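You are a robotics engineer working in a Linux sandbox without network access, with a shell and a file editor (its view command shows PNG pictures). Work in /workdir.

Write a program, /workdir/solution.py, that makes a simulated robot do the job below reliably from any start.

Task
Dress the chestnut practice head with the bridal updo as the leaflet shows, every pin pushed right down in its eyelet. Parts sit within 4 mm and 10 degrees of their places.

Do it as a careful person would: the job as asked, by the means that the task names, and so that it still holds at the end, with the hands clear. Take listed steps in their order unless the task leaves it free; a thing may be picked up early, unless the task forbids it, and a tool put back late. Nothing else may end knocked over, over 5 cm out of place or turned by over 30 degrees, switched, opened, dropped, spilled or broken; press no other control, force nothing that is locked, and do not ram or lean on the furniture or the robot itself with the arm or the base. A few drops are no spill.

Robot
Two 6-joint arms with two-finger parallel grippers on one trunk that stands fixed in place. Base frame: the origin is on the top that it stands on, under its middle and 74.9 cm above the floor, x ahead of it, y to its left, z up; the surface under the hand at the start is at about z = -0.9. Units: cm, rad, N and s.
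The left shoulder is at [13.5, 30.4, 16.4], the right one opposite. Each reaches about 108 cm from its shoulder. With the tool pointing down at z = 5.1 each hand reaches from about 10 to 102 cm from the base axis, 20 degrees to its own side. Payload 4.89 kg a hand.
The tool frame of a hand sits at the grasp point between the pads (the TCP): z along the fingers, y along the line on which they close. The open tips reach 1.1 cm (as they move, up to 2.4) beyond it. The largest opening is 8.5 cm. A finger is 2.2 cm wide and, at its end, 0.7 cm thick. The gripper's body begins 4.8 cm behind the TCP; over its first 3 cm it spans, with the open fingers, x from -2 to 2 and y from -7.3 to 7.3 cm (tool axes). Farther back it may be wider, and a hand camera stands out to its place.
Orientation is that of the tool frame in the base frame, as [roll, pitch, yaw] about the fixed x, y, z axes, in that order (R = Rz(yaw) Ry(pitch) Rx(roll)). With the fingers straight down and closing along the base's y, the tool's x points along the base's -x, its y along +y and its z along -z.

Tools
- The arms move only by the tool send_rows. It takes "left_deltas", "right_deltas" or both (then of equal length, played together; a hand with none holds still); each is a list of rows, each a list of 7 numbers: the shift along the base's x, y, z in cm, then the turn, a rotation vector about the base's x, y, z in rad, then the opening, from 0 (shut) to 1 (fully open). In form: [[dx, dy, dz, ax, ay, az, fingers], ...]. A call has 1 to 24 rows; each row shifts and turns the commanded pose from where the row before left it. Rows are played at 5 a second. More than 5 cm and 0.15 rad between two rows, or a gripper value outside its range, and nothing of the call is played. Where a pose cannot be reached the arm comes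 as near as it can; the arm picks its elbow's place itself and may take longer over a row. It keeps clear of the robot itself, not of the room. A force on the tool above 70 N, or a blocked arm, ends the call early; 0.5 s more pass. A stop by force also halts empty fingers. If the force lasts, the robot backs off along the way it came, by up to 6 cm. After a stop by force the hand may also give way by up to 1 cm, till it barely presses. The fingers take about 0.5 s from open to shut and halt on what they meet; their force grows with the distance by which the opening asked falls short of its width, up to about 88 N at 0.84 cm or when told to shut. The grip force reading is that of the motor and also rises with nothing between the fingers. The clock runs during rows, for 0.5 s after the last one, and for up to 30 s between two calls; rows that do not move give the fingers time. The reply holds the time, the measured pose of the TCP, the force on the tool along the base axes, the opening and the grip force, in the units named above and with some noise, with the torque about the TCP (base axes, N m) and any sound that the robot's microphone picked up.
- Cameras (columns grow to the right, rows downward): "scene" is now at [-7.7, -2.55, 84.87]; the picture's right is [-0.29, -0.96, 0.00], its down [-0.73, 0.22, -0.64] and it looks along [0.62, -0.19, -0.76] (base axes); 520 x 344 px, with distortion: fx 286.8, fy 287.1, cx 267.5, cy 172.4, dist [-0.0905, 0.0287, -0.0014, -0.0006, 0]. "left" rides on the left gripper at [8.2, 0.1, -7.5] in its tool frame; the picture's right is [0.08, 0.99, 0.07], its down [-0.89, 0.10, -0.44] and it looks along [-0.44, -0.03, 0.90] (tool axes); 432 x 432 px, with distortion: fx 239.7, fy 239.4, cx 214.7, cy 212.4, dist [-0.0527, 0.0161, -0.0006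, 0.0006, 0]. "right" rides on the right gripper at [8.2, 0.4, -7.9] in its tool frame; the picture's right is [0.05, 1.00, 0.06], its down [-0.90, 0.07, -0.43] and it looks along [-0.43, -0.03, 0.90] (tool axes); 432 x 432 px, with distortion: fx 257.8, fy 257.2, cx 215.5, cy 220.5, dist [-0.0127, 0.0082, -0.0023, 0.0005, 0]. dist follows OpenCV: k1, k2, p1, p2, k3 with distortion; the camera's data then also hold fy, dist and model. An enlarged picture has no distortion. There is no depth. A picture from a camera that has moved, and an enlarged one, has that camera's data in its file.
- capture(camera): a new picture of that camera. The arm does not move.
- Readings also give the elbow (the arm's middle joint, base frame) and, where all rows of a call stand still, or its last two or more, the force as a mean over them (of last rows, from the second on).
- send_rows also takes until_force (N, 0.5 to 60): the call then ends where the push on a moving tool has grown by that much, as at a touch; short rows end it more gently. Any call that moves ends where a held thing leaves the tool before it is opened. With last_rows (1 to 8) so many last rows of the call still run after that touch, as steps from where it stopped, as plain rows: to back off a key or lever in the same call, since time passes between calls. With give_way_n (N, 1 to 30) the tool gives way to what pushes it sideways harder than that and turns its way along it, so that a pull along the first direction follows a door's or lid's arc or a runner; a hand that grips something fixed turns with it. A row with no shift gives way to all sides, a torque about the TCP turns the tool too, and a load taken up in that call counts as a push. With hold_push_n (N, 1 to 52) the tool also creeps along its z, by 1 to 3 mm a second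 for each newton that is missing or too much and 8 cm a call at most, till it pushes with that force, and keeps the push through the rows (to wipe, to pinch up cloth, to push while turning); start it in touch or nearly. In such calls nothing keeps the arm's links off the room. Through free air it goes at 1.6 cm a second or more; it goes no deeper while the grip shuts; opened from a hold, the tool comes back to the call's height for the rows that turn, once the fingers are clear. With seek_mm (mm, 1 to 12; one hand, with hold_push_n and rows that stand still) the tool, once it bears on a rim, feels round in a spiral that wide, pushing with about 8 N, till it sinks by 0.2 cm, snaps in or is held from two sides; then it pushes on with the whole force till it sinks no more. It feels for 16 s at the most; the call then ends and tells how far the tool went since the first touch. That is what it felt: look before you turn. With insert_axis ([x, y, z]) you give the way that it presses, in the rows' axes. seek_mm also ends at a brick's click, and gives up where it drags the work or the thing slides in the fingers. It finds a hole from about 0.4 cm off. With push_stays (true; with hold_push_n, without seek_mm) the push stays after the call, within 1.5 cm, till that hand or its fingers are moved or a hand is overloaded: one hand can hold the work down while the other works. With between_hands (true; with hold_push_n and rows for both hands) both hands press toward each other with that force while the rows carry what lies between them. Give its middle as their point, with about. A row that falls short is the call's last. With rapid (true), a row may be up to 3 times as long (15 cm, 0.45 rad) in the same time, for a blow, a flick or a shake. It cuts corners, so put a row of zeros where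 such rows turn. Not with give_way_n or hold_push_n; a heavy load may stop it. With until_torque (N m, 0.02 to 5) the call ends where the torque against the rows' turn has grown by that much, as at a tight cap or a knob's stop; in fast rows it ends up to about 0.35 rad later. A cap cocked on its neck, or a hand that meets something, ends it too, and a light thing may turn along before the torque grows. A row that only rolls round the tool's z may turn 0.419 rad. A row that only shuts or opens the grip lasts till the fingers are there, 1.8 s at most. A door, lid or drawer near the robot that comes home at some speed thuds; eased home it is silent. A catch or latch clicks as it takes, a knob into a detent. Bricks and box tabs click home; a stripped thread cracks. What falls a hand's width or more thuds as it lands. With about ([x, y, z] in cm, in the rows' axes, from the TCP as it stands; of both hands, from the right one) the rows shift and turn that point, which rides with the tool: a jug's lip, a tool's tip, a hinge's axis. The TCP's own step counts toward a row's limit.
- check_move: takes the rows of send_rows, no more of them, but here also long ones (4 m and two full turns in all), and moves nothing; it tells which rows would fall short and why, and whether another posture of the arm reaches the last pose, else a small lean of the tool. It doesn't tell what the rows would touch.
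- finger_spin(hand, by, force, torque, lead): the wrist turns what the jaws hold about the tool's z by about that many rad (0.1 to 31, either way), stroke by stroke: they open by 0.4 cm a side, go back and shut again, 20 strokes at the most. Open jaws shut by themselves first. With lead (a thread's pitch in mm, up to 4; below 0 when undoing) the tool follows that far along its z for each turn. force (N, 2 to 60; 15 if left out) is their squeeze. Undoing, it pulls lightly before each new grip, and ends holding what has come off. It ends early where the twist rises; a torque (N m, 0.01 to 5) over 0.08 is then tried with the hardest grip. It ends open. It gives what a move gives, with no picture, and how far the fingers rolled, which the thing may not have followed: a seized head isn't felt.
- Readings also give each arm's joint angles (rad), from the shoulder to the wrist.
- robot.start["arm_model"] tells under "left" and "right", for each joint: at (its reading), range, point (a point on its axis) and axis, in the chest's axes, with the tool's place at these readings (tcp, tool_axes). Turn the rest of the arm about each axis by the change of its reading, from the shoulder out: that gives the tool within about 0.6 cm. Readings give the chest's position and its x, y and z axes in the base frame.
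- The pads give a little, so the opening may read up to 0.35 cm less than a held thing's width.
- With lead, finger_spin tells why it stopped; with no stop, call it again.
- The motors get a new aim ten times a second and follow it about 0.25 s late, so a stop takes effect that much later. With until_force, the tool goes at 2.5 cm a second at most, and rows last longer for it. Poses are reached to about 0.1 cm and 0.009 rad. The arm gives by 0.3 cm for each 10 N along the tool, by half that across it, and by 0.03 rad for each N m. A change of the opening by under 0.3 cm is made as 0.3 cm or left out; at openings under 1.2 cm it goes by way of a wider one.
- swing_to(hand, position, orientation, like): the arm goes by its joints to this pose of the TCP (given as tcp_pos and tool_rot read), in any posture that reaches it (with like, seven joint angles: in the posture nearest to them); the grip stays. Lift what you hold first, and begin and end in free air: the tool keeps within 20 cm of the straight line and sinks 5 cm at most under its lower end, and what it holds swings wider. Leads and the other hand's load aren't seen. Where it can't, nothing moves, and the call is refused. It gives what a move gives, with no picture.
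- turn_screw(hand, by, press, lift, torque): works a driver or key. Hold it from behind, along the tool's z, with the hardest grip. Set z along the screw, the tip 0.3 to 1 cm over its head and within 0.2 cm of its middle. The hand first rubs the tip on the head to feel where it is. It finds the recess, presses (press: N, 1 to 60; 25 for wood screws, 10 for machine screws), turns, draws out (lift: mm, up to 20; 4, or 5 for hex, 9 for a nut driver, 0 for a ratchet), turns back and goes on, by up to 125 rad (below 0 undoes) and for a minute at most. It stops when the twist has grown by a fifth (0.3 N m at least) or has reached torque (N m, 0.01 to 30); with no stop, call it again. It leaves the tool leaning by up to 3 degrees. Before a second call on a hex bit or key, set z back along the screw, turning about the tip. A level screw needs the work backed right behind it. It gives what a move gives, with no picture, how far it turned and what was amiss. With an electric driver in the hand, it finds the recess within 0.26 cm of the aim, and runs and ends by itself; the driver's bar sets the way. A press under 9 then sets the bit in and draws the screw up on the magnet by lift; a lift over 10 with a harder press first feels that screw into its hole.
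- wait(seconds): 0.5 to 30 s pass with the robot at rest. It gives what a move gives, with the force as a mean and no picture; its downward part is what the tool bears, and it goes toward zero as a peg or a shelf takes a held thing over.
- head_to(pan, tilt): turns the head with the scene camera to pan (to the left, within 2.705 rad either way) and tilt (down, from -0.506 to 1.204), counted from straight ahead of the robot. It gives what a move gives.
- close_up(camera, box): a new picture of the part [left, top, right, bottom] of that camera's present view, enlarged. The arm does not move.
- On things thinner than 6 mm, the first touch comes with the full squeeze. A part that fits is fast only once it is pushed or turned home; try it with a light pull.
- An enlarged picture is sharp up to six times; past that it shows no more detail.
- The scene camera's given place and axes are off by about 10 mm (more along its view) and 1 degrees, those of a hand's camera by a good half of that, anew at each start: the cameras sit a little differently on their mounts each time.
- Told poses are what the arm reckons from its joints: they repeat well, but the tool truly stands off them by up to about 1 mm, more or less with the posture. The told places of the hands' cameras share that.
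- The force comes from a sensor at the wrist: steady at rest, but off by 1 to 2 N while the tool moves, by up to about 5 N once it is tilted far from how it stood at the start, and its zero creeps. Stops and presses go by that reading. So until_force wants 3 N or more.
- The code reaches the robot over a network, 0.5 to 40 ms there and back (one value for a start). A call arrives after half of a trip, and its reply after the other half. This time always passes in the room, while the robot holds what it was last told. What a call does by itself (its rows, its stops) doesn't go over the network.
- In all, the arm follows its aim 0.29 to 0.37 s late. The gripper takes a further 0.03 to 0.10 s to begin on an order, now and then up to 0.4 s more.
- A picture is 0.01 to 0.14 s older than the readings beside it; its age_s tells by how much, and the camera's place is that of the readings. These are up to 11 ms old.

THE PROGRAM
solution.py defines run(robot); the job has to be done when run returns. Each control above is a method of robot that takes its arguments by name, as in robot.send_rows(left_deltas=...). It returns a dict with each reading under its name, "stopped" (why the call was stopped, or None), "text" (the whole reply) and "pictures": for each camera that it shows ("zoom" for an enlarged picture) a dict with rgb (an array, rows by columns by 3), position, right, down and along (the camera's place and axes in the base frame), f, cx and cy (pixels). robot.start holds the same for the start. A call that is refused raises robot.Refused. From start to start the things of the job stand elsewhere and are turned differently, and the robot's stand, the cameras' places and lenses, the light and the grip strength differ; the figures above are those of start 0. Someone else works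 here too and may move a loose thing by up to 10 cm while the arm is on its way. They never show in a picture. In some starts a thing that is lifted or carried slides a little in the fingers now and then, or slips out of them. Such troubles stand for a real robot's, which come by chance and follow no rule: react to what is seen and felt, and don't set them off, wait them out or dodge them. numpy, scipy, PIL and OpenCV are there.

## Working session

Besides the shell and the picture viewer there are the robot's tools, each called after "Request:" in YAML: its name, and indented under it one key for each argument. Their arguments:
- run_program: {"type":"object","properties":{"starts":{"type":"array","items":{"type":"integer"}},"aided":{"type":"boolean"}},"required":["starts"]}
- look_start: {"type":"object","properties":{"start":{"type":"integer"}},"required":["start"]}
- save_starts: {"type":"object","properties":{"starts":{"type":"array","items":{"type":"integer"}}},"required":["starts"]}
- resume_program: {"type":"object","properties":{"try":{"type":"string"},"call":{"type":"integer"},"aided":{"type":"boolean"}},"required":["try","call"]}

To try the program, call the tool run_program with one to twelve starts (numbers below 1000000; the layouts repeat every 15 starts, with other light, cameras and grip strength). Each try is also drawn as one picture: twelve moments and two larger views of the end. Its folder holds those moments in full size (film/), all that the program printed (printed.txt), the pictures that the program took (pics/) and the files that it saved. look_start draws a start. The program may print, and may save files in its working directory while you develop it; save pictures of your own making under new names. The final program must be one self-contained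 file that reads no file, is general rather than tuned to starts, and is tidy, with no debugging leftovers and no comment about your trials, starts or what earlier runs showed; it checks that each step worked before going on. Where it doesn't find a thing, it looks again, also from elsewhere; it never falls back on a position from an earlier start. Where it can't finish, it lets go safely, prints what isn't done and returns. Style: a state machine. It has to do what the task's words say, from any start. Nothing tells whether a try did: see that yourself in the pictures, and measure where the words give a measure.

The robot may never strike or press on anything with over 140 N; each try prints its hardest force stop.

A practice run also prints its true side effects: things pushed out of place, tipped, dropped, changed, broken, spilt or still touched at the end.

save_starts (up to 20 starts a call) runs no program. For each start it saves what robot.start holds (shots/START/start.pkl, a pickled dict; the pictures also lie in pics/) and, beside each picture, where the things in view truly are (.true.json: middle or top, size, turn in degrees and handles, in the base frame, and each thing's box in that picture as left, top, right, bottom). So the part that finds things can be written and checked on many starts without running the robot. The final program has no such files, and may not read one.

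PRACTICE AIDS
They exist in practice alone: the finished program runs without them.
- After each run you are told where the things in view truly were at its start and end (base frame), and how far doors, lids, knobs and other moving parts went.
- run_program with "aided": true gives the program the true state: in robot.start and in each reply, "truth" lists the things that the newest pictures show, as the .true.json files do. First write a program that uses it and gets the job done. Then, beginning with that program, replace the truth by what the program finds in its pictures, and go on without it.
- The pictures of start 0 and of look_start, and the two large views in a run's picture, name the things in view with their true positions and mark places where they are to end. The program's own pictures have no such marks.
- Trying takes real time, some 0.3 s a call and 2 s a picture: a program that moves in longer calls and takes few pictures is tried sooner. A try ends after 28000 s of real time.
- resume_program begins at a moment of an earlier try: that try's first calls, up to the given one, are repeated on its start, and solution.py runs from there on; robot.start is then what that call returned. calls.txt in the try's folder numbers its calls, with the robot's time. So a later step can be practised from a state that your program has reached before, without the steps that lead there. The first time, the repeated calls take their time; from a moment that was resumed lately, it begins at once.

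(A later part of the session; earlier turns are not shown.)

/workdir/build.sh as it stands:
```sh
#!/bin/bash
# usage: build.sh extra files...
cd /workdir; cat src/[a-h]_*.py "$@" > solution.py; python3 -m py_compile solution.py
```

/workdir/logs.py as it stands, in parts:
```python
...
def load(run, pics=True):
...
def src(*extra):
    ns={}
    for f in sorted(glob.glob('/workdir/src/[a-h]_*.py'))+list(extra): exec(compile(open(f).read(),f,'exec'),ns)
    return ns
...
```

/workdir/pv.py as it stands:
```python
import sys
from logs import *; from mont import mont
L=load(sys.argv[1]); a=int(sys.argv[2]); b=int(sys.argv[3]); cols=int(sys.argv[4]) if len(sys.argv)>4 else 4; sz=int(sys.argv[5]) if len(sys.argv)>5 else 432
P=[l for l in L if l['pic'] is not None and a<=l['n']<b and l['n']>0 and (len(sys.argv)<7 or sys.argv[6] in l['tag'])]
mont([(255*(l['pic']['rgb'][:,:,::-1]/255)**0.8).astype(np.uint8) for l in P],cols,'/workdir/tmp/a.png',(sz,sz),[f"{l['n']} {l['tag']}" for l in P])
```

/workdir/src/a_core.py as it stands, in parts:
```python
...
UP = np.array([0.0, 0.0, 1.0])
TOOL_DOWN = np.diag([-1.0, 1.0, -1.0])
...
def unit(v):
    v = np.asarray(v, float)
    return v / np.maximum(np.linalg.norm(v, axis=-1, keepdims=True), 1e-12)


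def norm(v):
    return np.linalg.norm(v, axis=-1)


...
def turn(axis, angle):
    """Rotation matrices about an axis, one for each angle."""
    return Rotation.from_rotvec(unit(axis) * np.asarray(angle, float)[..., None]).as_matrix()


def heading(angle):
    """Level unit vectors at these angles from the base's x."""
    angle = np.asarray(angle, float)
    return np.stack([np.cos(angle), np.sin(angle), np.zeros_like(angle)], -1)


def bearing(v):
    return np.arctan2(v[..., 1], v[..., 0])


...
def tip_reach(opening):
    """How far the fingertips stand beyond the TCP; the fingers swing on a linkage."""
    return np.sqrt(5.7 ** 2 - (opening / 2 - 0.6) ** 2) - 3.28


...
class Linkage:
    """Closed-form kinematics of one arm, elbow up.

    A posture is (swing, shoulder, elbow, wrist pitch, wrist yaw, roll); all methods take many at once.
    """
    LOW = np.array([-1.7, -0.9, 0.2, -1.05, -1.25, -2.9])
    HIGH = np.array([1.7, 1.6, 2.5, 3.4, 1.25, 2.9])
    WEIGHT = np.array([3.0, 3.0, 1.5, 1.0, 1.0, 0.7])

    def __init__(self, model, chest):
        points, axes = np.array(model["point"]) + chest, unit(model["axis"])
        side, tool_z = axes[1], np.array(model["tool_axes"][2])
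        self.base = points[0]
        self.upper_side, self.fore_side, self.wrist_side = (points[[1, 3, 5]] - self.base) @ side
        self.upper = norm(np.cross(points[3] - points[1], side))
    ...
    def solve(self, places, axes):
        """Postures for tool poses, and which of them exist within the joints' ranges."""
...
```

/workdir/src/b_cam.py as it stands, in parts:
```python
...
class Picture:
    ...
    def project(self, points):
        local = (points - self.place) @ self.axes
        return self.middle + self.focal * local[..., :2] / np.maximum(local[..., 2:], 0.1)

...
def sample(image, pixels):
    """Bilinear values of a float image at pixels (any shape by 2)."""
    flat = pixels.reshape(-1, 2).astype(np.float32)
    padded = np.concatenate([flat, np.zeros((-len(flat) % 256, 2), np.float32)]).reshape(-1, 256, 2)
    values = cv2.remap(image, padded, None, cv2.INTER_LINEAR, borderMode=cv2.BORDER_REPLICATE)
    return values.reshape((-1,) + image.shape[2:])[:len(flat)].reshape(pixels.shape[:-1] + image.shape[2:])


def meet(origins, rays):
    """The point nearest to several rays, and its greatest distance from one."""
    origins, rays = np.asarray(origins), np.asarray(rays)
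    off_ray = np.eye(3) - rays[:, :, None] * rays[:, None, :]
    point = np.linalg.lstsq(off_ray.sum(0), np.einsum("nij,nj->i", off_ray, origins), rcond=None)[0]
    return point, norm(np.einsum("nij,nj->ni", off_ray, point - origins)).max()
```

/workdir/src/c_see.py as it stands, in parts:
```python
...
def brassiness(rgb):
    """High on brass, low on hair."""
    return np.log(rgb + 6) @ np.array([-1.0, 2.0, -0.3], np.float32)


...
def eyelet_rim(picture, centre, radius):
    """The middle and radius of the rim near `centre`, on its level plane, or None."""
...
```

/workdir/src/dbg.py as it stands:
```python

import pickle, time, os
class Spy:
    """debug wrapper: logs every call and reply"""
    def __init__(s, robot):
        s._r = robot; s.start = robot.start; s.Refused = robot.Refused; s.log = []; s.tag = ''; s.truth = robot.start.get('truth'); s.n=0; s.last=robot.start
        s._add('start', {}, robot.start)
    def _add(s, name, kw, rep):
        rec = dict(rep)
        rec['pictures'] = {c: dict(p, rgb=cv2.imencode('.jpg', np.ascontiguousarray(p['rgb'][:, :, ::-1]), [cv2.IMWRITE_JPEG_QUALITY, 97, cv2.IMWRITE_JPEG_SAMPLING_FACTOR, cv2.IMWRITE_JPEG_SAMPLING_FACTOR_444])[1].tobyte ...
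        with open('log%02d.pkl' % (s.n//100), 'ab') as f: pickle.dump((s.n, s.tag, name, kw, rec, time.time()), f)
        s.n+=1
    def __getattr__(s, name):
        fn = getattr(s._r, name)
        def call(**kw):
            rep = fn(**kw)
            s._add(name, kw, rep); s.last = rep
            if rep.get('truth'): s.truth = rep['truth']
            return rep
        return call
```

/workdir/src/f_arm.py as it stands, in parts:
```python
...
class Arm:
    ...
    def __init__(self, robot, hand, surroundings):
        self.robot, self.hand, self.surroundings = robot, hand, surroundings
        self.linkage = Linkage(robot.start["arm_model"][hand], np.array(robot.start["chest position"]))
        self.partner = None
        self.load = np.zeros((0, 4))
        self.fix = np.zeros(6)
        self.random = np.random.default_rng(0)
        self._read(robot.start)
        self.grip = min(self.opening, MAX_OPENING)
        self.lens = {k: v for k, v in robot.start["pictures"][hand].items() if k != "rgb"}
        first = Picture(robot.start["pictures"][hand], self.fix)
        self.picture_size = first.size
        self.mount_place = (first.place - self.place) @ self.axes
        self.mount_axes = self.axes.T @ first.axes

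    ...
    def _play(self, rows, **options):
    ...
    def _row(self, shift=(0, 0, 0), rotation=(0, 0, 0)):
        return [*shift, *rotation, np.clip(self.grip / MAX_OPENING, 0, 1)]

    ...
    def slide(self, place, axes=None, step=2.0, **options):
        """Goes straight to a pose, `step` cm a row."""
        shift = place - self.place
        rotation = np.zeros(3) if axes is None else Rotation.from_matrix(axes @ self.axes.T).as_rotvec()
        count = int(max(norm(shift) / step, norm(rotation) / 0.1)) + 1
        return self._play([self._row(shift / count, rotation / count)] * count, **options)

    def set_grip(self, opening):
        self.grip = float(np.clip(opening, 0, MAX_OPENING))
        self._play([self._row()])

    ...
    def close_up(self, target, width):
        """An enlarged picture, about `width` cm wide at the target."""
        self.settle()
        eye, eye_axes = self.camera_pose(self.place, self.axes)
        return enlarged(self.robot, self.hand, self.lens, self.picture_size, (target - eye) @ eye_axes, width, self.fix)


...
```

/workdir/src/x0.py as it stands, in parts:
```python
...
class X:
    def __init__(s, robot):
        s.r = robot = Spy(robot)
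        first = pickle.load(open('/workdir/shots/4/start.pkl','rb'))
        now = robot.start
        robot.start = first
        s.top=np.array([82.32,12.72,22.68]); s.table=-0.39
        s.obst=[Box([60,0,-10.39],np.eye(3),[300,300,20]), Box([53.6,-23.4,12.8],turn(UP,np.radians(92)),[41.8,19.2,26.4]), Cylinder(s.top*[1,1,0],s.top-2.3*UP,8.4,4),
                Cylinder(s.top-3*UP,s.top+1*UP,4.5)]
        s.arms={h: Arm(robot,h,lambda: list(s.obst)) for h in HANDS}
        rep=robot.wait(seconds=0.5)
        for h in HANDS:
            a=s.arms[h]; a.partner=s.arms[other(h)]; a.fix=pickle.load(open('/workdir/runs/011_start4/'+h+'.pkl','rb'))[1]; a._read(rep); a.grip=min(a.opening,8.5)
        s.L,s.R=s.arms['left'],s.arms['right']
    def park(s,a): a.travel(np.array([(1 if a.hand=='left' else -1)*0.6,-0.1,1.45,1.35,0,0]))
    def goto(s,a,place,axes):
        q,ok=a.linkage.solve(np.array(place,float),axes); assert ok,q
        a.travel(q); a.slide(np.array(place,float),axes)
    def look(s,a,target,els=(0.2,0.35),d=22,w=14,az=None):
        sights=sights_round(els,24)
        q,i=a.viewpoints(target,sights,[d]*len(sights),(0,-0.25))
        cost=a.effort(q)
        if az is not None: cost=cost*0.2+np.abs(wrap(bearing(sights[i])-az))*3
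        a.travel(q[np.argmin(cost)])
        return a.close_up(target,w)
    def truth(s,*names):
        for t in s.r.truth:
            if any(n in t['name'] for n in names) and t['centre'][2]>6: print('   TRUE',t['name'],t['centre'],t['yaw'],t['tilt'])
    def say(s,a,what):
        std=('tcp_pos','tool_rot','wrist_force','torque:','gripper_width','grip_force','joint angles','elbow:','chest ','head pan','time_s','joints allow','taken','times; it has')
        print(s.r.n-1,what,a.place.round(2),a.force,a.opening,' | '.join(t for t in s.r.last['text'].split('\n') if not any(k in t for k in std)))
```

Request:
resume_program:
  try: "012_start4"
  call: 18
  aided: true

```text
start 4: the program crashed; ended at 27 s after 2 calls; force stops 0; side effects: updo bun is still touched; picture: runs/013_start4/film.png
truly, at the start (base frame, cm): hair bun middle [73.4, -16.9, 1.3], turned 151.0 degrees; plait ring middle [58.7, 24.8, 0.7], turned 122.0 degrees; pin curl middle [91.1, 3.9, 1.8], turned 125.0 degrees; pin curl middle [96.1, 1.1, 1.8], turned -73.0 degrees; pin curl middle [85.0, -0.1, 1.8], turned -163.0 degrees; pin curl middle [79.6, -29.9, 1.8], turned -45.0 degrees; pin curl middle [91.3, -4.2, 1.8], turned -155.0 degrees; pearl pin middle [86.6, 42.6, 2.9], turned 119.0 degrees; blossom pin middle [82.4, 40.2, 2.7], turned 64.0 degrees; rose pin middle [83.1, -20.7, 0.5], turned -177.0 degrees; leaflet middle [53.6, -23.4, 12.8], turned 92.0 degrees
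truly, at the end (base frame, cm): hair bun middle [73.3, -16.9, 9.2], turned 151.0 degrees; plait ring middle [58.7, 24.8, 0.7], turned 122.0 degrees; pin curl middle [91.1, 3.9, 1.8], turned 125.0 degrees; pin curl middle [96.1, 1.1, 1.8], turned -73.0 degrees; pin curl middle [85.0, -0.1, 1.8], turned -163.0 degrees; pin curl middle [79.6, -29.9, 1.8], turned -45.0 degrees; pin curl middle [91.3, -4.2, 1.8], turned -155.0 degrees; pearl pin middle [86.6, 42.6, 2.9], turned 119.0 degrees; blossom pin middle [82.4, 40.2, 2.7], turned 64.0 degrees; rose pin middle [83.1, -20.7, 0.5], turned -177.0 degrees; pin holder middle [91.4, -20.4, 1.3], turned 81.0 degrees; leaflet middle [53.6, -23.4, 12.8], turned 92.0 degrees
Traceback (most recent call last):
  File "solution.py", line 727, in run
    x.goto(a,P+5*UP,a.axes)
    ~~~~~~^^^^^^^^^^^^^^^^^
  File "solution.py", line 704, in goto
    q,ok=a.linkage.solve(np.array(place,float),axes); assert ok,q
                                                             ^^
AssertionError: [ 0.4502018   1.11958333  0.          1.11736957 -0.00127897  0.14860897]
```

```bash
cd /workdir && cat > /tmp/v.py <<'E'
import sys; sys.path.insert(0,'/workdir')
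from logs import *; from mont import mont
globals().update(src())
st=pickle.load(open('/workdir/shots/4/start.pkl','rb'))
K=Linkage(st['arm_model']['right'],np.array(st['chest position']))
print(K.__dict__)
for z in (1,5,22,25,28,31):
    row=[]
    for t in (-45,-30,-15,0,10,20,30,45,60,90):
        r=np.arange(60,125,0.5)
        P=K.base*[1,1,0]+np.stack([r,0*r,z+0*r],1)
        A=np.repeat((turn([0,1,0],-np.radians(t))@TOOL_DOWN)[None],len(r),0)
        q,ok=K.solve(P,A); row.append(r[ok].max() if ok.any() else 0)
    print(z,row)
D=pickle.load(open('/workdir/layouts.pkl','rb'))
for n,d in D.items(): print(n,[round(norm(d['head'][:2]-K.base[:2]*[1,s]),1) for s in (-1,1)],[(t['name'],[round(norm(np.array(t['centre'][:2])-K.base[:2]*[1,s])) for s in (-1,1)]) for t in d['things'] if t['name'] in ('hair bun','plait ring')])
E
python3 /tmp/v.py | sed 's/np.float64//g'
```

```text
{'base': array([  5.99, -42.01,  16.42]), 'upper_side': (13.803785660810284), 'fore_side': (0.6964411161293301), 'wrist_side': (13.40498073957614), 'upper': (42.50101197603443), 'fore': (39.19488484754664), 'wrist': (10.002454182508945), 'tool': (24.20179500000001)}
1 [(71.5), (78.0), (84.5), (91.5), (96.0), (99.5), (103.0), (106.0), (107.0), 0]
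5 [(71.0), (77.5), (84.0), (91.0), (95.5), (99.5), (102.5), (106.5), (107.5), 0]
22 [(66.5), (72.5), (79.0), (86.5), (91.5), (96.0), (100.0), (105.0), (107.5), (106.0)]
25 [(65.5), (71.0), (78.0), (85.0), (90.0), (95.0), (99.0), (104.0), (107.0), (106.5)]
28 [(64.0), (69.5), (76.5), (84.0), (89.0), (93.5), (98.0), (103.5), (106.5), (106.5)]
31 [(62.5), (68.0), (74.5), (82.5), (87.5), (92.5), (97.0), (102.5), (106.0), (106.0)]
0 [(94.5), (75.9)] [('hair bun', [89, 59]), ('plait ring', [70, 77])]
2 [(78.9), (80.8)] [('hair bun', [94, 83]), ('plait ring', [58, 77])]
3 [(86.9), (80.6)] [('hair bun', [88, 59]), ('plait ring', [69, 80])]
4 [(79.8), (93.0)] [('hair bun', [90, 72]), ('plait ring', [55, 85])]
6 [(79.7), (90.4)] [('hair bun', [60, 81]), ('plait ring', [55, 92])]
7 [(74.5), (89.1)] [('hair bun', [83, 66]), ('plait ring', [57, 92])]
8 [(76.2), (92.4)] [('hair bun', [82, 80]), ('plait ring', [48, 90])]
9 [(72.9), (92.9)] [('hair bun', [60, 79]), ('plait ring', [47, 92])]
10 [(72.5), (90.1)] [('hair bun', [55, 71]), ('plait ring', [59, 91])]
11 [(82.9), (89.2)] [('hair bun', [87, 68]), ('plait ring', [62, 84])]
12 [(87.9), (79.1)] [('hair bun', [86, 66]), ('plait ring', [63, 76])]
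13 [(81.1), (84.3)] [('hair bun', [88, 75]), ('plait ring', [52, 77])]
```

```bash
cd /workdir && cat > src/x3.py <<'E'

def run(robot):
    x=X(robot); a=x.R; b=x.L
    a.grip=2.8
    def true(name='bun'):
        b.close_up(np.array([73.4,-16.9,3]),18)
        t=[t for t in x.r.truth if name in t['name']][0]; print('    TRUE',t['centre'],t['yaw'],t['tilt']); return np.array(t['centre'])
    a.slide(a.place-7.9*UP,step=1); a.set_grip(4.6); a.slide(a.place+5*UP)
    d=heading(-np.pi/2+0.3); A0=turn(UP,0.3)@TOOL_DOWN
    for name,depth,Rm in (('shallow',0.6,np.eye(3)),('mid',1.2,np.eye(3)),('y20',1.5,turn(d,np.radians(20))),('x20',1.5,turn(heading(0.3),np.radians(20)))):
        bun=true(); axes=Rm@A0
        w=4.5; a.set_grip(w)
        tip=bun+d*(0.4+w/2); tip[2]=2.95-depth
        P=tip-axes[:,2]*tip_reach(3.7)
        a.slide(P+4*UP,axes); a.slide(P,step=0.3,until_force=4); x.say(a,name+' down'); print('    short',(a.place-P).round(2))
        a.set_grip(2.8); x.say(a,'grip'); print('   ',x.r.last['right_grip_force']); true()
        a.slide(a.place+3*UP); x.say(a,'lift'); true()
        a.slide(a.place-3*UP,step=0.4,until_force=4); a.set_grip(4.6); a.slide(a.place+4*UP)
    bun=true(); a.set_grip(8.5)
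    axes=turn(d,np.radians(20))@A0
    tip=bun-heading(0.3)*(1.95+1.1); tip[2]=0.3
    P=tip-axes[:,2]*tip_reach(8.3)
    a.slide(P+4*UP,axes); a.slide(P,step=0.3,until_force=4); x.say(a,'chord down'); print('    short',(a.place-P).round(2))
    a.set_grip(7); x.say(a,'grip'); true()
    a.slide(a.place+3*UP); x.say(a,'lift'); true()
E
sed -i "s/'taken','times; it has')/'taken','times; it has','mean force')/" src/x0.py; ./build.sh src/dbg.py src/x0.py src/x3.py
```

```text
(no output)
```

Request:
resume_program:
  try: "012_start4"
  call: 18
  aided: true

```text
start 4: the program ran to its end; ended at 89 s after 57 calls; force stops 0; side effects: updo leaflet is still touched; picture: runs/014_start4/film.png
truly, at the start (base frame, cm): hair bun middle [73.4, -16.9, 1.3], turned 151.0 degrees; plait ring middle [58.7, 24.8, 0.7], turned 122.0 degrees; pin curl middle [91.1, 3.9, 1.8], turned 125.0 degrees; pin curl middle [96.1, 1.1, 1.8], turned -73.0 degrees; pin curl middle [85.0, -0.1, 1.8], turned -163.0 degrees; pin curl middle [79.6, -29.9, 1.8], turned -45.0 degrees; pin curl middle [91.3, -4.2, 1.8], turned -155.0 degrees; pearl pin middle [86.6, 42.6, 2.9], turned 119.0 degrees; blossom pin middle [82.4, 40.2, 2.7], turned 64.0 degrees; rose pin middle [83.1, -20.7, 0.5], turned -177.0 degrees; leaflet middle [53.6, -23.4, 12.8], turned 92.0 degrees
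truly, at the end (base frame, cm): hair bun middle [73.1, -16.8, 1.3], turned 153.0 degrees; plait ring middle [58.7, 24.8, 0.7], turned 122.0 degrees; pin curl middle [91.1, 3.9, 1.8], turned 125.0 degrees; pin curl middle [96.1, 1.1, 1.8], turned -73.0 degrees; pin curl middle [85.0, -0.1, 1.8], turned -163.0 degrees; pin curl middle [79.6, -29.9, 1.8], turned -45.0 degrees; pin curl middle [91.3, -4.2, 1.8], turned -155.0 degrees; rose pin middle [83.1, -20.7, 0.5], turned -177.0 degrees; leaflet middle [53.2, -23.4, 13.0], turned 92.0 degrees; pin holder middle [91.4, -20.4, 1.3], turned 81.0 degrees
    TRUE [73.4, -16.9, 1.3] 151.0 0
9 shallow down [ 74.15 -19.48   4.73] [-0.3  0.2  0.4] 4.64 
    short [-0.03 -0.05  0.1 ]
10 grip [ 74.2  -19.46   4.89] [-0.1  0.2  3.9] 3.35 
    12.5
    TRUE [73.4, -16.9, 1.4] 151.0 2
12 lift [ 74.21 -19.45   7.68] [-0.4 -0.1 -1.3] 3.35 
    TRUE [73.4, -16.9, 4.2] 151.0 2
    TRUE [73.4, -16.9, 1.3] 151.0 0
20 mid down [ 74.2  -19.44   4.13] [-0.2 -0.3  0.5] 4.6 
    short [ 0.02 -0.01  0.1 ]
21 grip [ 74.2  -19.44   4.13] [-0.4 -0.6  0.3] 3.72 
    18.6
    TRUE [73.4, -16.9, 1.3] 151.0 0
23 lift [ 74.19 -19.43   7.1 ] [-0.1  0.3 -1.2] 3.72 
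    TRUE [73.3, -16.9, 4.3] 151.0 0
    TRUE [73.4, -16.9, 1.3] 151.0 0
31 y20 down [ 73.42 -19.68   4.13] [-0.6  0.2  0.1] 4.68 the right forearm leant on something, up to 7 N | stopped in row 14 (right hand): the force on the tool changed by as much as was asked; the commanded pose now lies on the row's line, as far along as the tool got
    short [-0.02 -0.02  0.54]
32 grip [ 73.44 -19.65   4.26] [-0.6 -0.1 -0.2] 3.72 
    18.9
    TRUE [73.2, -16.9, 1.3] 151.0 0
34 lift [ 73.44 -19.68   7.24] [-0.5  0.6 -1.3] 3.72 
    TRUE [73.2, -16.9, 4.3] 151.0 0
    TRUE [73.1, -16.7, 1.3] 153.0 0
42 x20 down [ 74.14 -20.04   3.64] [ 1.1 -0.3 -0.3] 4.64 
    short [ 0.03 -0.06  0.05]
43 grip [ 74.15 -20.05   3.71] [ 0.8 -0.1  1.4] 3.96 
    22.1
    TRUE [73.1, -16.8, 1.3] 153.0 0
45 lift [ 74.14 -20.05   6.63] [ 1.2 -0.5 -2.2] 3.96 
    TRUE [73.1, -16.8, 4.2] 153.0 0
    TRUE [73.1, -16.8, 1.3] 153.0 0
53 chord down [ 71.17 -17.8    5.37] [-1.1  0.2 -0.1] 8.52 the right forearm leant on something, up to 80 N | hardest press of base, trunk or arm so far: 79 N | stops so far: 1 | stopped in row 9 (right hand): the arm was blocked (forearm on something outside); the commanded pose is now the measured one
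    short [1.37 0.02 3.96]
54 grip [ 71.19 -17.81   5.41] [-1.4  0.4 -0.2] 6.99 the right forearm leant on something, up to 4 N | hardest press of base, trunk or arm so far: 79 N | stops so far: 1
    TRUE [73.1, -16.8, 1.3] 153.0 0
56 lift [ 71.18 -17.77   8.37] [-0.5  0.7 -0.1] 6.99 the right forearm leant on something, up to 5 N | hardest press of base, trunk or arm so far: 79 N | stops so far: 1
    TRUE [73.1, -16.8, 1.3] 153.0 0
```

```bash
cd /workdir
cat > src/x3.py <<'E'

def run(robot):
    x=X(robot); a=x.R; b=x.L
    a.grip=2.8
    a.slide(a.place-7.9*UP,step=1); a.set_grip(4.6); a.slide(a.place+5*UP)
    d=heading(-np.pi/2+0.3); A0=turn(UP,0.3)@TOOL_DOWN
    bun=np.array([73.4,-16.9,1.3]); axes=turn(heading(0.3),np.radians(28))@A0
    w=4.7; a.set_grip(w)
    tip=bun+d*2.55; tip[2]=2.95-1.9
    P=tip-axes[:,2]*tip_reach(3.9)
    a.slide(P-4*axes[:,2],axes); a.slide(P,step=0.3,until_force=4); x.say(a,' down'); print('    short',(a.place-P).round(2))
    a.set_grip(2.8); x.say(a,'grip')
    a.slide(a.place+8*UP); b.close_up(bun+8*UP,18); x.truth('bun')
    bun=np.array([t for t in x.r.truth if 'bun' in t['name']][0]['centre'])
    off=(bun-a.place)@a.axes
    a.load=np.array([[*off,4.7]])
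    x.park(b)
    axes=turn(UP,np.radians(-60))@a.axes
    P=x.top+(1.65+0.6)*UP-axes@off
    x.goto(a,P+4*UP,axes)
    x.look(b,x.top,(0.2,0.35),24,16)
    a.slide(P); b.close_up(x.top,16); x.truth('bun')
    a.slide(P-3*UP,step=0.15,until_force=4); x.say(a,'down'); b.close_up(x.top,16); x.truth('bun')
    a.slide(a.place+0.2*UP)
    a.set_grip(4.7); x.say(a,'open'); b.close_up(x.top,16); x.truth('bun')
    a.slide(a.place-5*a.axes[:,2],step=0.7); x.say(a,'up'); b.close_up(x.top,16); x.truth('bun')
    a.load=a.load[:0]
    axes=turn(UP,0.62)@turn([0,1,0],-0.5)@turn(UP,np.pi)@TOOL_DOWN
    if not a.linkage.solve(x.top+6*UP,axes)[1]: axes=axes@turn(UP,np.pi)
    a.set_grip(5.2)
    x.goto(a,x.top+7*UP-axes[:,2]*2,axes)
    a.slide(a.place-8*UP,step=0.2,until_force=4); x.say(a,'touch'); b.close_up(x.top,16); x.truth('bun')
    for k in range(6):
        a._play([a._row((0,0,-0.2))]); x.say(a,'press')
    b.close_up(x.top,16); x.truth('bun')
    a.slide(a.place+6*UP); b.close_up(x.top,16); x.truth('bun'); a.close_up(x.top,14)
E
./build.sh src/dbg.py src/x0.py src/x3.py
```

```text
(no output)
```

Request:
resume_program:
  try: "012_start4"
  call: 18
  aided: true

```text
start 4: the program ran to its end; ended at 85 s after 43 calls; force stops 0; side effects: none; picture: runs/015_start4/film.png
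truly, at the start (base frame, cm): hair bun middle [73.4, -16.9, 1.3], turned 151.0 degrees; plait ring middle [58.7, 24.8, 0.7], turned 122.0 degrees; pin curl middle [91.1, 3.9, 1.8], turned 125.0 degrees; pin curl middle [96.1, 1.1, 1.8], turned -73.0 degrees; pin curl middle [85.0, -0.1, 1.8], turned -163.0 degrees; pin curl middle [79.6, -29.9, 1.8], turned -45.0 degrees; pin curl middle [91.3, -4.2, 1.8], turned -155.0 degrees; pearl pin middle [86.6, 42.6, 2.9], turned 119.0 degrees; blossom pin middle [82.4, 40.2, 2.7], turned 64.0 degrees; rose pin middle [83.1, -20.7, 0.5], turned -177.0 degrees; leaflet middle [53.6, -23.4, 12.8], turned 92.0 degrees
truly, at the end (base frame, cm): hair bun middle [82.3, 12.6, 22.0], turned 91.0 degrees; plait ring middle [58.7, 24.8, 0.7], turned 122.0 degrees; pin curl middle [91.1, 3.9, 1.8], turned 125.0 degrees; pin curl middle [96.1, 1.1, 1.8], turned -73.0 degrees; pin curl middle [85.0, -0.1, 1.8], turned -163.0 degrees; pin curl middle [91.3, -4.2, 1.8], turned -155.0 degrees; pearl pin middle [86.6, 42.6, 2.9], turned 119.0 degrees; blossom pin middle [82.4, 40.2, 2.7], turned 64.0 degrees; pearl pin middle [84.3, 46.7, 2.9], turned -179.0 degrees; blossom pin middle [78.5, 42.3, 2.7], turned -174.0 degrees; pearl pin middle [82.0, 50.8, 2.9], turned 177.0 degrees; blossom pin middle [77.8, 48.5, 2.7], turned 158.0 degrees; pearl pin middle [79.6, 54.9, 2.9], turned 17.0 degrees; blossom pin middle [72.9, 52.5, 2.7], turned 134.0 degrees; rose pin middle [83.1, -20.7, 0.5], turned -177.0 degrees; pin holder middle [81.0, 47.6, 1.3], turned 119.0 degrees
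7  down [ 74.44 -20.3    2.97] [ 1.1 -1.3 -0.6] 4.64 
    short [-0.03  0.05 -0.07]
8 grip [ 74.44 -20.3    2.97] [ 1.2 -1.4 -0.3] 4.36 
   TRUE hair bun [73.3, -16.9, 9.3] 151.0 0
   TRUE hair bun [82.3, 12.7, 24.9] 91.0 0
20 down [79.94  9.99 23.69] [ 0.1  0.  -0.9] 4.36 
   TRUE hair bun [82.3, 12.6, 22.0] 91.0 0
23 open [79.97 10.02 23.85] [ 0.3  0.  -0.4] 4.76 
   TRUE hair bun [82.3, 12.6, 22.0] 91.0 0
25 up [78.46  8.32 28.22] [ 0.4  0.3 -0.9] 4.76 
   TRUE hair bun [82.3, 12.6, 22.0] 91.0 0
31 touch [81.55 12.14 26.  ] [-0.2  0.7  1. ] 5.28 stopped in row 7 (right hand): the force on the tool changed by as much as was asked; the commanded pose now lies on the row's line, as far along as the tool got
   TRUE hair bun [82.3, 12.6, 22.0] 91.0 0
33 press [81.55 12.14 25.99] [-0.2  0.8  3.9] 5.28 
34 press [81.54 12.14 25.99] [-0.3  0.5  6.4] 5.28 
35 press [81.54 12.14 25.98] [-0.6  0.6  9.1] 5.28 
36 press [81.54 12.12 25.98] [-0.9  0.4 12.1] 5.32 
37 press [81.55 12.12 25.97] [-0.3  0.7 15. ] 5.36 
38 press [81.55 12.11 25.96] [ 0.2  0.9 18.4] 5.4 
   TRUE hair bun [82.3, 12.6, 22.0] 91.0 0
   TRUE hair bun [82.3, 12.6, 22.0] 91.0 0
```

```bash
cd /workdir && python3 pv.py runs/015_start4 1 100 4 400; tail -2 runs/015_start4/calls.txt
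```

```text
60 85.3 s send_rows
61 85.3 s close_up
```

View /workdir/tmp/a.png

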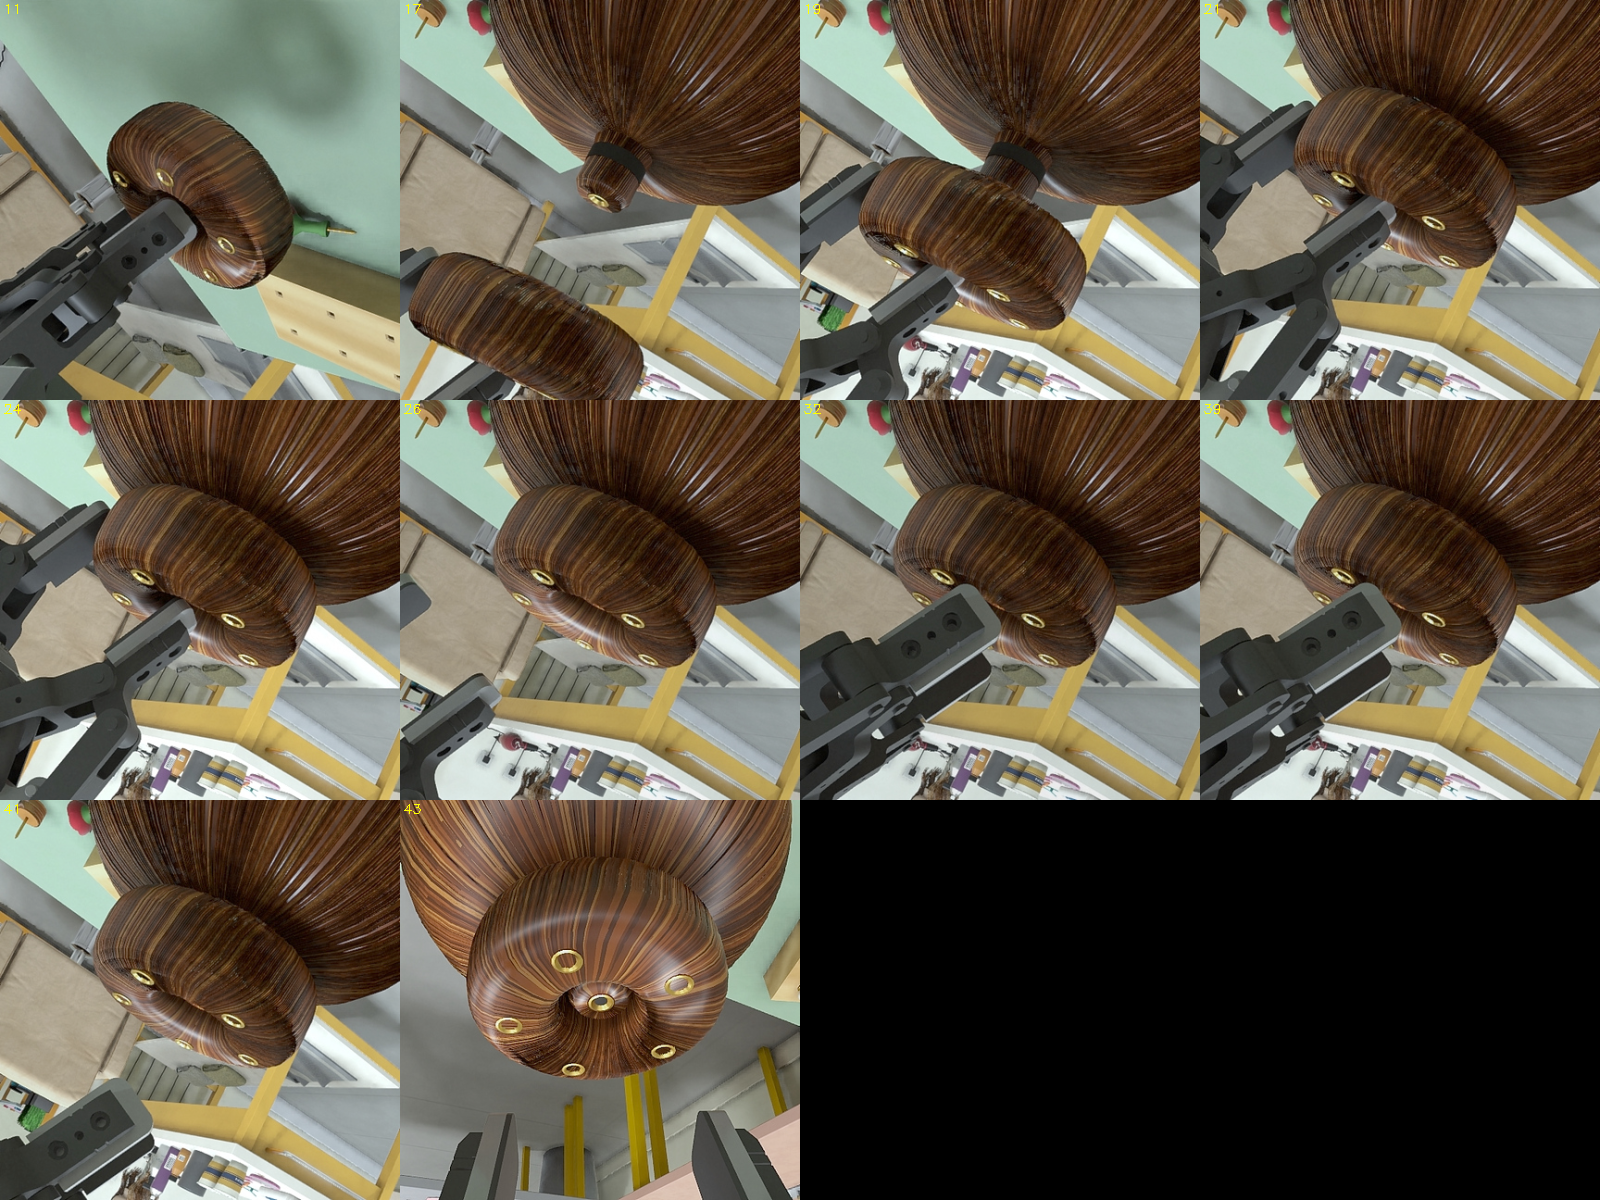

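```bash
cd /workdir
cat > src/x3.py <<'E'

def run(robot):
    x=X(robot); a=x.L; b=x.R
    x.park(b)
    ang=np.radians(159)
    d=heading(ang); A0=turn(UP,ang-np.pi/2)@TOOL_DOWN
    ring=np.array([58.7,24.8,0.7]); axes=turn(np.cross(UP,d),np.radians(30))@A0
    if not a.linkage.solve(ring,axes)[1]: axes=axes@turn(UP,np.pi)
    w=3.6; a.set_grip(w)
    tip=ring+d*5.85; tip[2]=1.8-1.25
    P=tip-axes[:,2]*tip_reach(2.6)
    x.goto(a,P-4*axes[:,2],axes); a.close_up(ring,18)
    a.slide(P,step=0.3,until_force=4); x.say(a,' down'); print('    short',(a.place-P).round(2))
    a.set_grip(1.5); x.say(a,'grip')
    a.slide(a.place+8*UP); a.close_up(ring+8*UP,18); x.truth('ring'); x.say(a,'lift')
    ring=np.array([t for t in x.r.truth if 'ring' in t['name']][0]['centre'])
    off=(ring-a.place)@a.axes
    a.load=np.array([[*off,7.4]])
    axes=a.axes
    P=x.top+(2.6)*UP-axes@off
    x.goto(a,P+8*UP,axes); a.slide(P)
    x.look(b,x.top+d*4,(0.2,0.35),24,16,az=ang-np.pi/2); x.truth('ring')
    a.slide(P-5*UP,step=0.15,until_force=4); x.say(a,'down'); b.close_up(x.top+d*3,16); x.truth('ring','bun')
    a.slide(a.place+0.1*UP)
    a.set_grip(a.opening+0.4); x.say(a,'open'); b.close_up(x.top+d*3,16); x.truth('ring','bun')
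    a.slide(a.place-5*a.axes[:,2],step=0.7); x.say(a,'up'); b.close_up(x.top,18); x.truth('ring','bun')
    a.load=a.load[:0]
    x.look(a,x.top,(1.4,),22,18)
E
./build.sh src/dbg.py src/x0.py src/x3.py
```

```text
(no output)
```

Request:
resume_program:
  try: "015_start4"
  call: 61
  aided: true

```text
start 4: the program crashed; ended at 93 s after 3 calls; force stops 0; side effects: none; picture: runs/016_start4/film.png
truly, at the start (base frame, cm): hair bun middle [73.4, -16.9, 1.3], turned 151.0 degrees; plait ring middle [58.7, 24.8, 0.7], turned 122.0 degrees; pin curl middle [91.1, 3.9, 1.8], turned 125.0 degrees; pin curl middle [96.1, 1.1, 1.8], turned -73.0 degrees; pin curl middle [85.0, -0.1, 1.8], turned -163.0 degrees; pin curl middle [79.6, -29.9, 1.8], turned -45.0 degrees; pin curl middle [91.3, -4.2, 1.8], turned -155.0 degrees; pearl pin middle [86.6, 42.6, 2.9], turned 119.0 degrees; blossom pin middle [82.4, 40.2, 2.7], turned 64.0 degrees; rose pin middle [83.1, -20.7, 0.5], turned -177.0 degrees; leaflet middle [53.6, -23.4, 12.8], turned 92.0 degrees
truly, at the end (base frame, cm): hair bun middle [82.3, 12.6, 22.0], turned 90.0 degrees; plait ring middle [58.7, 24.8, 0.7], turned 122.0 degrees; pin curl middle [91.1, 3.9, 1.8], turned 125.0 degrees; pin curl middle [96.1, 1.1, 1.8], turned -73.0 degrees; pin curl middle [85.0, -0.1, 1.8], turned -163.0 degrees; pin curl middle [79.6, -29.9, 1.8], turned -45.0 degrees; pin curl middle [91.3, -4.2, 1.8], turned -155.0 degrees; pearl pin middle [86.6, 42.6, 2.9], turned 119.0 degrees; rose pin middle [83.1, -20.7, 0.5], turned -177.0 degrees; pin holder middle [81.0, 47.6, 1.3], turned 119.0 degrees
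Traceback (most recent call last):
  File "solution.py", line 730, in run
    x.goto(a,P-4*axes[:,2],axes); a.close_up(ring,18)
    ~~~~~~^^^^^^^^^^^^^^^^^^^^^^
  File "solution.py", line 704, in goto
    q,ok=a.linkage.solve(np.array(place,float),axes); assert ok,q
                                                             ^^
AssertionError: [ 0.11707356  0.16315508  2.56304404  3.19872341 -0.23462826 -1.14393776]
```

```bash
cd /workdir && sed -i 's/HIGH = np.array(\[1.7, 1.6, 2.5,/HIGH = np.array([1.7, 1.6, 2.62,/' src/a_core.py; ./build.sh src/dbg.py src/x0.py src/x3.py
```

```text
(no output)
```

Request:
resume_program:
  try: "015_start4"
  call: 61
  aided: true

```text
start 4: the program ran to its end; ended at 133 s after 28 calls; force stops 0; side effects: none; picture: runs/017_start4/film.png
truly, at the start (base frame, cm): hair bun middle [73.4, -16.9, 1.3], turned 151.0 degrees; plait ring middle [58.7, 24.8, 0.7], turned 122.0 degrees; pin curl middle [91.1, 3.9, 1.8], turned 125.0 degrees; pin curl middle [96.1, 1.1, 1.8], turned -73.0 degrees; pin curl middle [85.0, -0.1, 1.8], turned -163.0 degrees; pin curl middle [79.6, -29.9, 1.8], turned -45.0 degrees; pin curl middle [91.3, -4.2, 1.8], turned -155.0 degrees; pearl pin middle [86.6, 42.6, 2.9], turned 119.0 degrees; blossom pin middle [82.4, 40.2, 2.7], turned 64.0 degrees; rose pin middle [83.1, -20.7, 0.5], turned -177.0 degrees; leaflet middle [53.6, -23.4, 12.8], turned 92.0 degrees
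truly, at the end (base frame, cm): hair bun middle [82.4, 12.7, 22.0], turned 91.0 degrees; plait ring middle [82.3, 12.6, 20.5], turned 122.0 degrees; pin curl middle [91.1, 3.9, 1.8], turned 125.0 degrees; pin curl middle [96.1, 1.1, 1.8], turned -73.0 degrees; pin curl middle [85.0, -0.1, 1.8], turned -163.0 degrees; pin curl middle [79.6, -29.9, 1.8], turned -45.0 degrees; pin curl middle [91.3, -4.2, 1.8], turned -155.0 degrees; blossom pin middle [78.5, 42.3, 2.7], turned -174.0 degrees; blossom pin middle [77.8, 48.5, 2.7], turned 158.0 degrees; pearl pin middle [79.6, 54.9, 2.9], turned 17.0 degrees; blossom pin middle [72.9, 52.5, 2.7], turned 134.0 degrees; rose pin middle [83.1, -20.7, 0.5], turned -177.0 degrees; pin holder middle [91.4, -20.4, 1.3], turned 81.0 degrees; leaflet middle [53.6, -23.4, 12.8], turned 92.0 degrees; pin holder middle [81.0, 47.6, 1.3], turned 119.0 degrees
8  down [52.04 27.34  2.76] [-1.4  2.1  0.1] 3.6 stopped in row 14 (left hand): the force on the tool changed by as much as was asked; the commanded pose now lies on the row's line, as far along as the tool got
    short [-0.09  0.02  0.15]
9 grip [52.03 27.34  2.79] [-0.6  1.9  0.9] 2.6 
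   TRUE plait ring [58.7, 24.8, 8.9] 122.0 2
12 lift [51.95 27.34 10.75] [-0.7  1.6 -0.9] 2.56 
   TRUE plait ring [82.3, 12.6, 25.3] 122.0 2
19 down [75.6  15.22 24.3 ] [-0.8  1.5 -0.2] 2.56 stopped in row 22 (left hand): the force on the tool changed by as much as was asked; the commanded pose now lies on the row's line, as far along as the tool got
   TRUE hair bun [82.4, 12.7, 22.0] 91.0 0
   TRUE plait ring [82.3, 12.7, 22.5] 122.0 2
22 open [75.6  15.23 24.44] [-0.5  1.1 -0.2] 2.89 
   TRUE hair bun [82.4, 12.7, 22.0] 91.0 0
   TRUE plait ring [82.3, 12.6, 20.5] 122.0 0
24 up [73.29 16.08 28.76] [-0.8  1.9  0.2] 2.89 
   TRUE hair bun [82.4, 12.7, 22.0] 91.0 0
   TRUE plait ring [82.3, 12.6, 20.5] 122.0 0
```

```bash
cd /workdir && python3 pv.py runs/017_start4 1 100 4 400; tail -1 runs/017_start4/calls.txt
```

```text
89 133.2 s close_up
```

View /workdir/tmp/a.png

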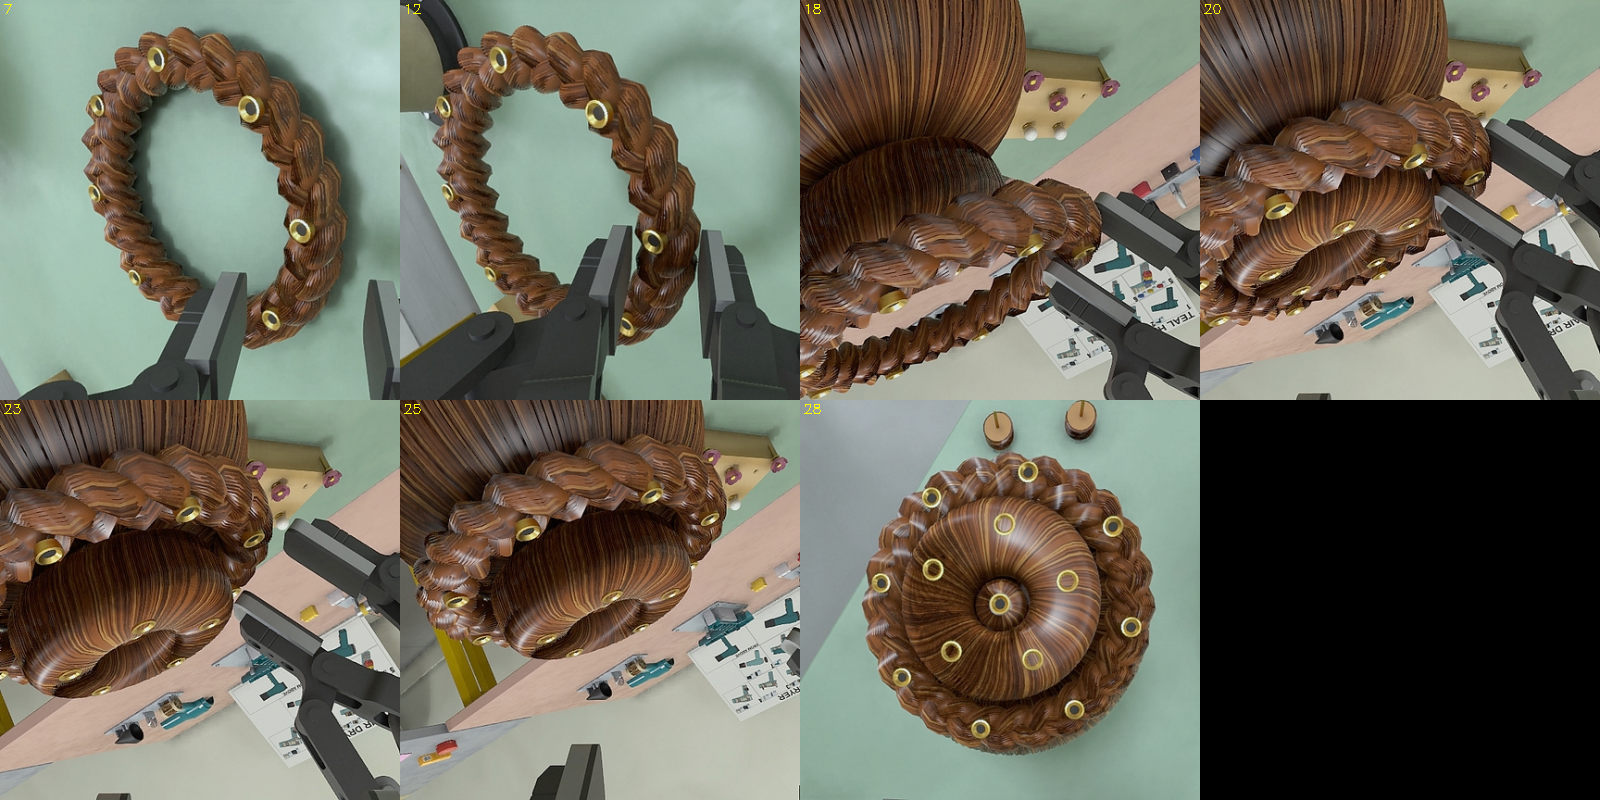

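```bash
cd /workdir
cat > src/x3.py <<'E'

def run(robot):
    x=X(robot); a=x.L; b=x.R
    x.park(b)
    pics=[a.close_up(x.top,17)]
    for az in (0,-1.5,-2.6,1.0):
        pics.append(x.look(a,x.top,(1.05,),20,17,az=az))
    x.truth('ring','bun')
    for name,c,r,n,yaw in (('ring',[82.3,12.6,21.7],6.1,8,122),('bun',[82.4,12.7,23.7],2.95,5,91)):
        best=None
        for ph in np.arange(0,360/n,3):
            P=np.array(c)+r*heading(np.radians(ph+np.arange(n)*360/n))
            sc=sample(brassiness(pics[0].rgb.astype(np.float32)),pics[0].project(P[:,None]+0.4*heading(np.arange(12)*np.pi/6))).mean()
            if best is None or sc>best[0]: best=(sc,P)
        out=[]
        for e in best[1]:
            f=[(p,eyelet_rim(p,e,0.46)) for p in pics]; f=[(p,q) for p,q in f if q is not None]
            if len(f)<2: print('few'); out.append(e); continue
            pt,err=meet([p.place for p,q in f],[unit(q[0]-p.place) for p,q in f]); out.append(pt)
            print(name,pt.round(2),round(err,3),len(f),np.round([q[1] for p,q in f],2))
        out=np.array(out); m=out.mean(0); print(m.round(2),norm(out-m).round(2),np.degrees(bearing(out-m)).round(1))
        np.save(name+'.npy',out)
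E
./build.sh src/dbg.py src/x0.py src/x3.py
```

```text
(no output)
```

Request:
resume_program:
  try: "017_start4"
  call: 89
  aided: true

```text
start 4: the program ran to its end; ended at 155 s after 16 calls; force stops 0; side effects: none; picture: runs/018_start4/film.png
truly, at the start (base frame, cm): hair bun middle [73.4, -16.9, 1.3], turned 151.0 degrees; plait ring middle [58.7, 24.8, 0.7], turned 122.0 degrees; pin curl middle [91.1, 3.9, 1.8], turned 125.0 degrees; pin curl middle [96.1, 1.1, 1.8], turned -73.0 degrees; pin curl middle [85.0, -0.1, 1.8], turned -163.0 degrees; pin curl middle [79.6, -29.9, 1.8], turned -45.0 degrees; pin curl middle [91.3, -4.2, 1.8], turned -155.0 degrees; pearl pin middle [86.6, 42.6, 2.9], turned 119.0 degrees; blossom pin middle [82.4, 40.2, 2.7], turned 64.0 degrees; rose pin middle [83.1, -20.7, 0.5], turned -177.0 degrees; leaflet middle [53.6, -23.4, 12.8], turned 92.0 degrees
truly, at the end (base frame, cm): hair bun middle [82.4, 12.7, 22.0], turned 91.0 degrees; plait ring middle [82.3, 12.6, 20.5], turned 122.0 degrees; pin curl middle [91.1, 3.9, 1.8], turned 125.0 degrees; pin curl middle [96.1, 1.1, 1.8], turned -73.0 degrees; pin curl middle [85.0, -0.1, 1.8], turned -163.0 degrees; pin curl middle [79.6, -29.9, 1.8], turned -45.0 degrees; pin curl middle [91.3, -4.2, 1.8], turned -155.0 degrees; pearl pin middle [86.6, 42.6, 2.9], turned 119.0 degrees; blossom pin middle [82.4, 40.2, 2.7], turned 64.0 degrees; pearl pin middle [84.3, 46.7, 2.9], turned -179.0 degrees; blossom pin middle [78.5, 42.3, 2.7], turned -174.0 degrees; blossom pin middle [77.8, 48.5, 2.7], turned 158.0 degrees; rose pin middle [83.1, -20.7, 0.5], turned -177.0 degrees
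   TRUE hair bun [82.4, 12.7, 22.0] 91.0 0
   TRUE plait ring [82.3, 12.6, 20.5] 122.0 0
ring [87.5  15.84 21.46] 0.028 5 [0.46 0.45 0.46 0.46 0.44]
ring [83.73 18.56 21.45] 0.025 5 [0.47 0.47 0.47 0.46 0.44]
ring [79.11 17.75 21.54] 0.097 5 [0.47 0.47 0.47 0.35 0.46]
ring [76.43 13.91 21.64] 0.079 4 [0.47 0.47 0.31 0.47]
ring [77.18  9.37 21.63] 0.112 5 [0.47 0.47 0.52 0.45 0.47]
ring [80.99  6.64 21.58] 0.038 4 [0.47 0.47 0.56 0.46]
ring [85.61  7.43 21.49] 0.021 4 [0.47 0.47 0.46 0.46]
ring [88.27 11.25 21.49] 0.039 5 [0.46 0.45 0.47 0.46 0.46]
[82.35 12.59 21.53] [6.09 6.12 6.09 6.07 6.1  6.11 6.1  6.07] [  32.2   77.   122.2  167.5 -148.1 -102.9  -57.8  -12.8]
bun [85.33 13.66 23.61] 0.028 5 [0.48 0.48 0.47 0.47 0.47]
bun [82.38 15.73 23.6 ] 0.021 5 [0.48 0.48 0.47 0.47 0.48]
bun [79.5  13.56 23.58] 0.023 5 [0.46 0.46 0.47 0.47 0.44]
bun [80.68 10.14 23.6 ] 0.023 5 [0.46 0.46 0.47 0.47 0.46]
bun [84.28 10.21 23.61] 0.023 5 [0.46 0.47 0.47 0.46 0.46]
[82.43 12.66 23.6 ] [3.07 3.07 3.07 3.07 3.07] [  19.1   91.   163.  -124.9  -53. ]
```

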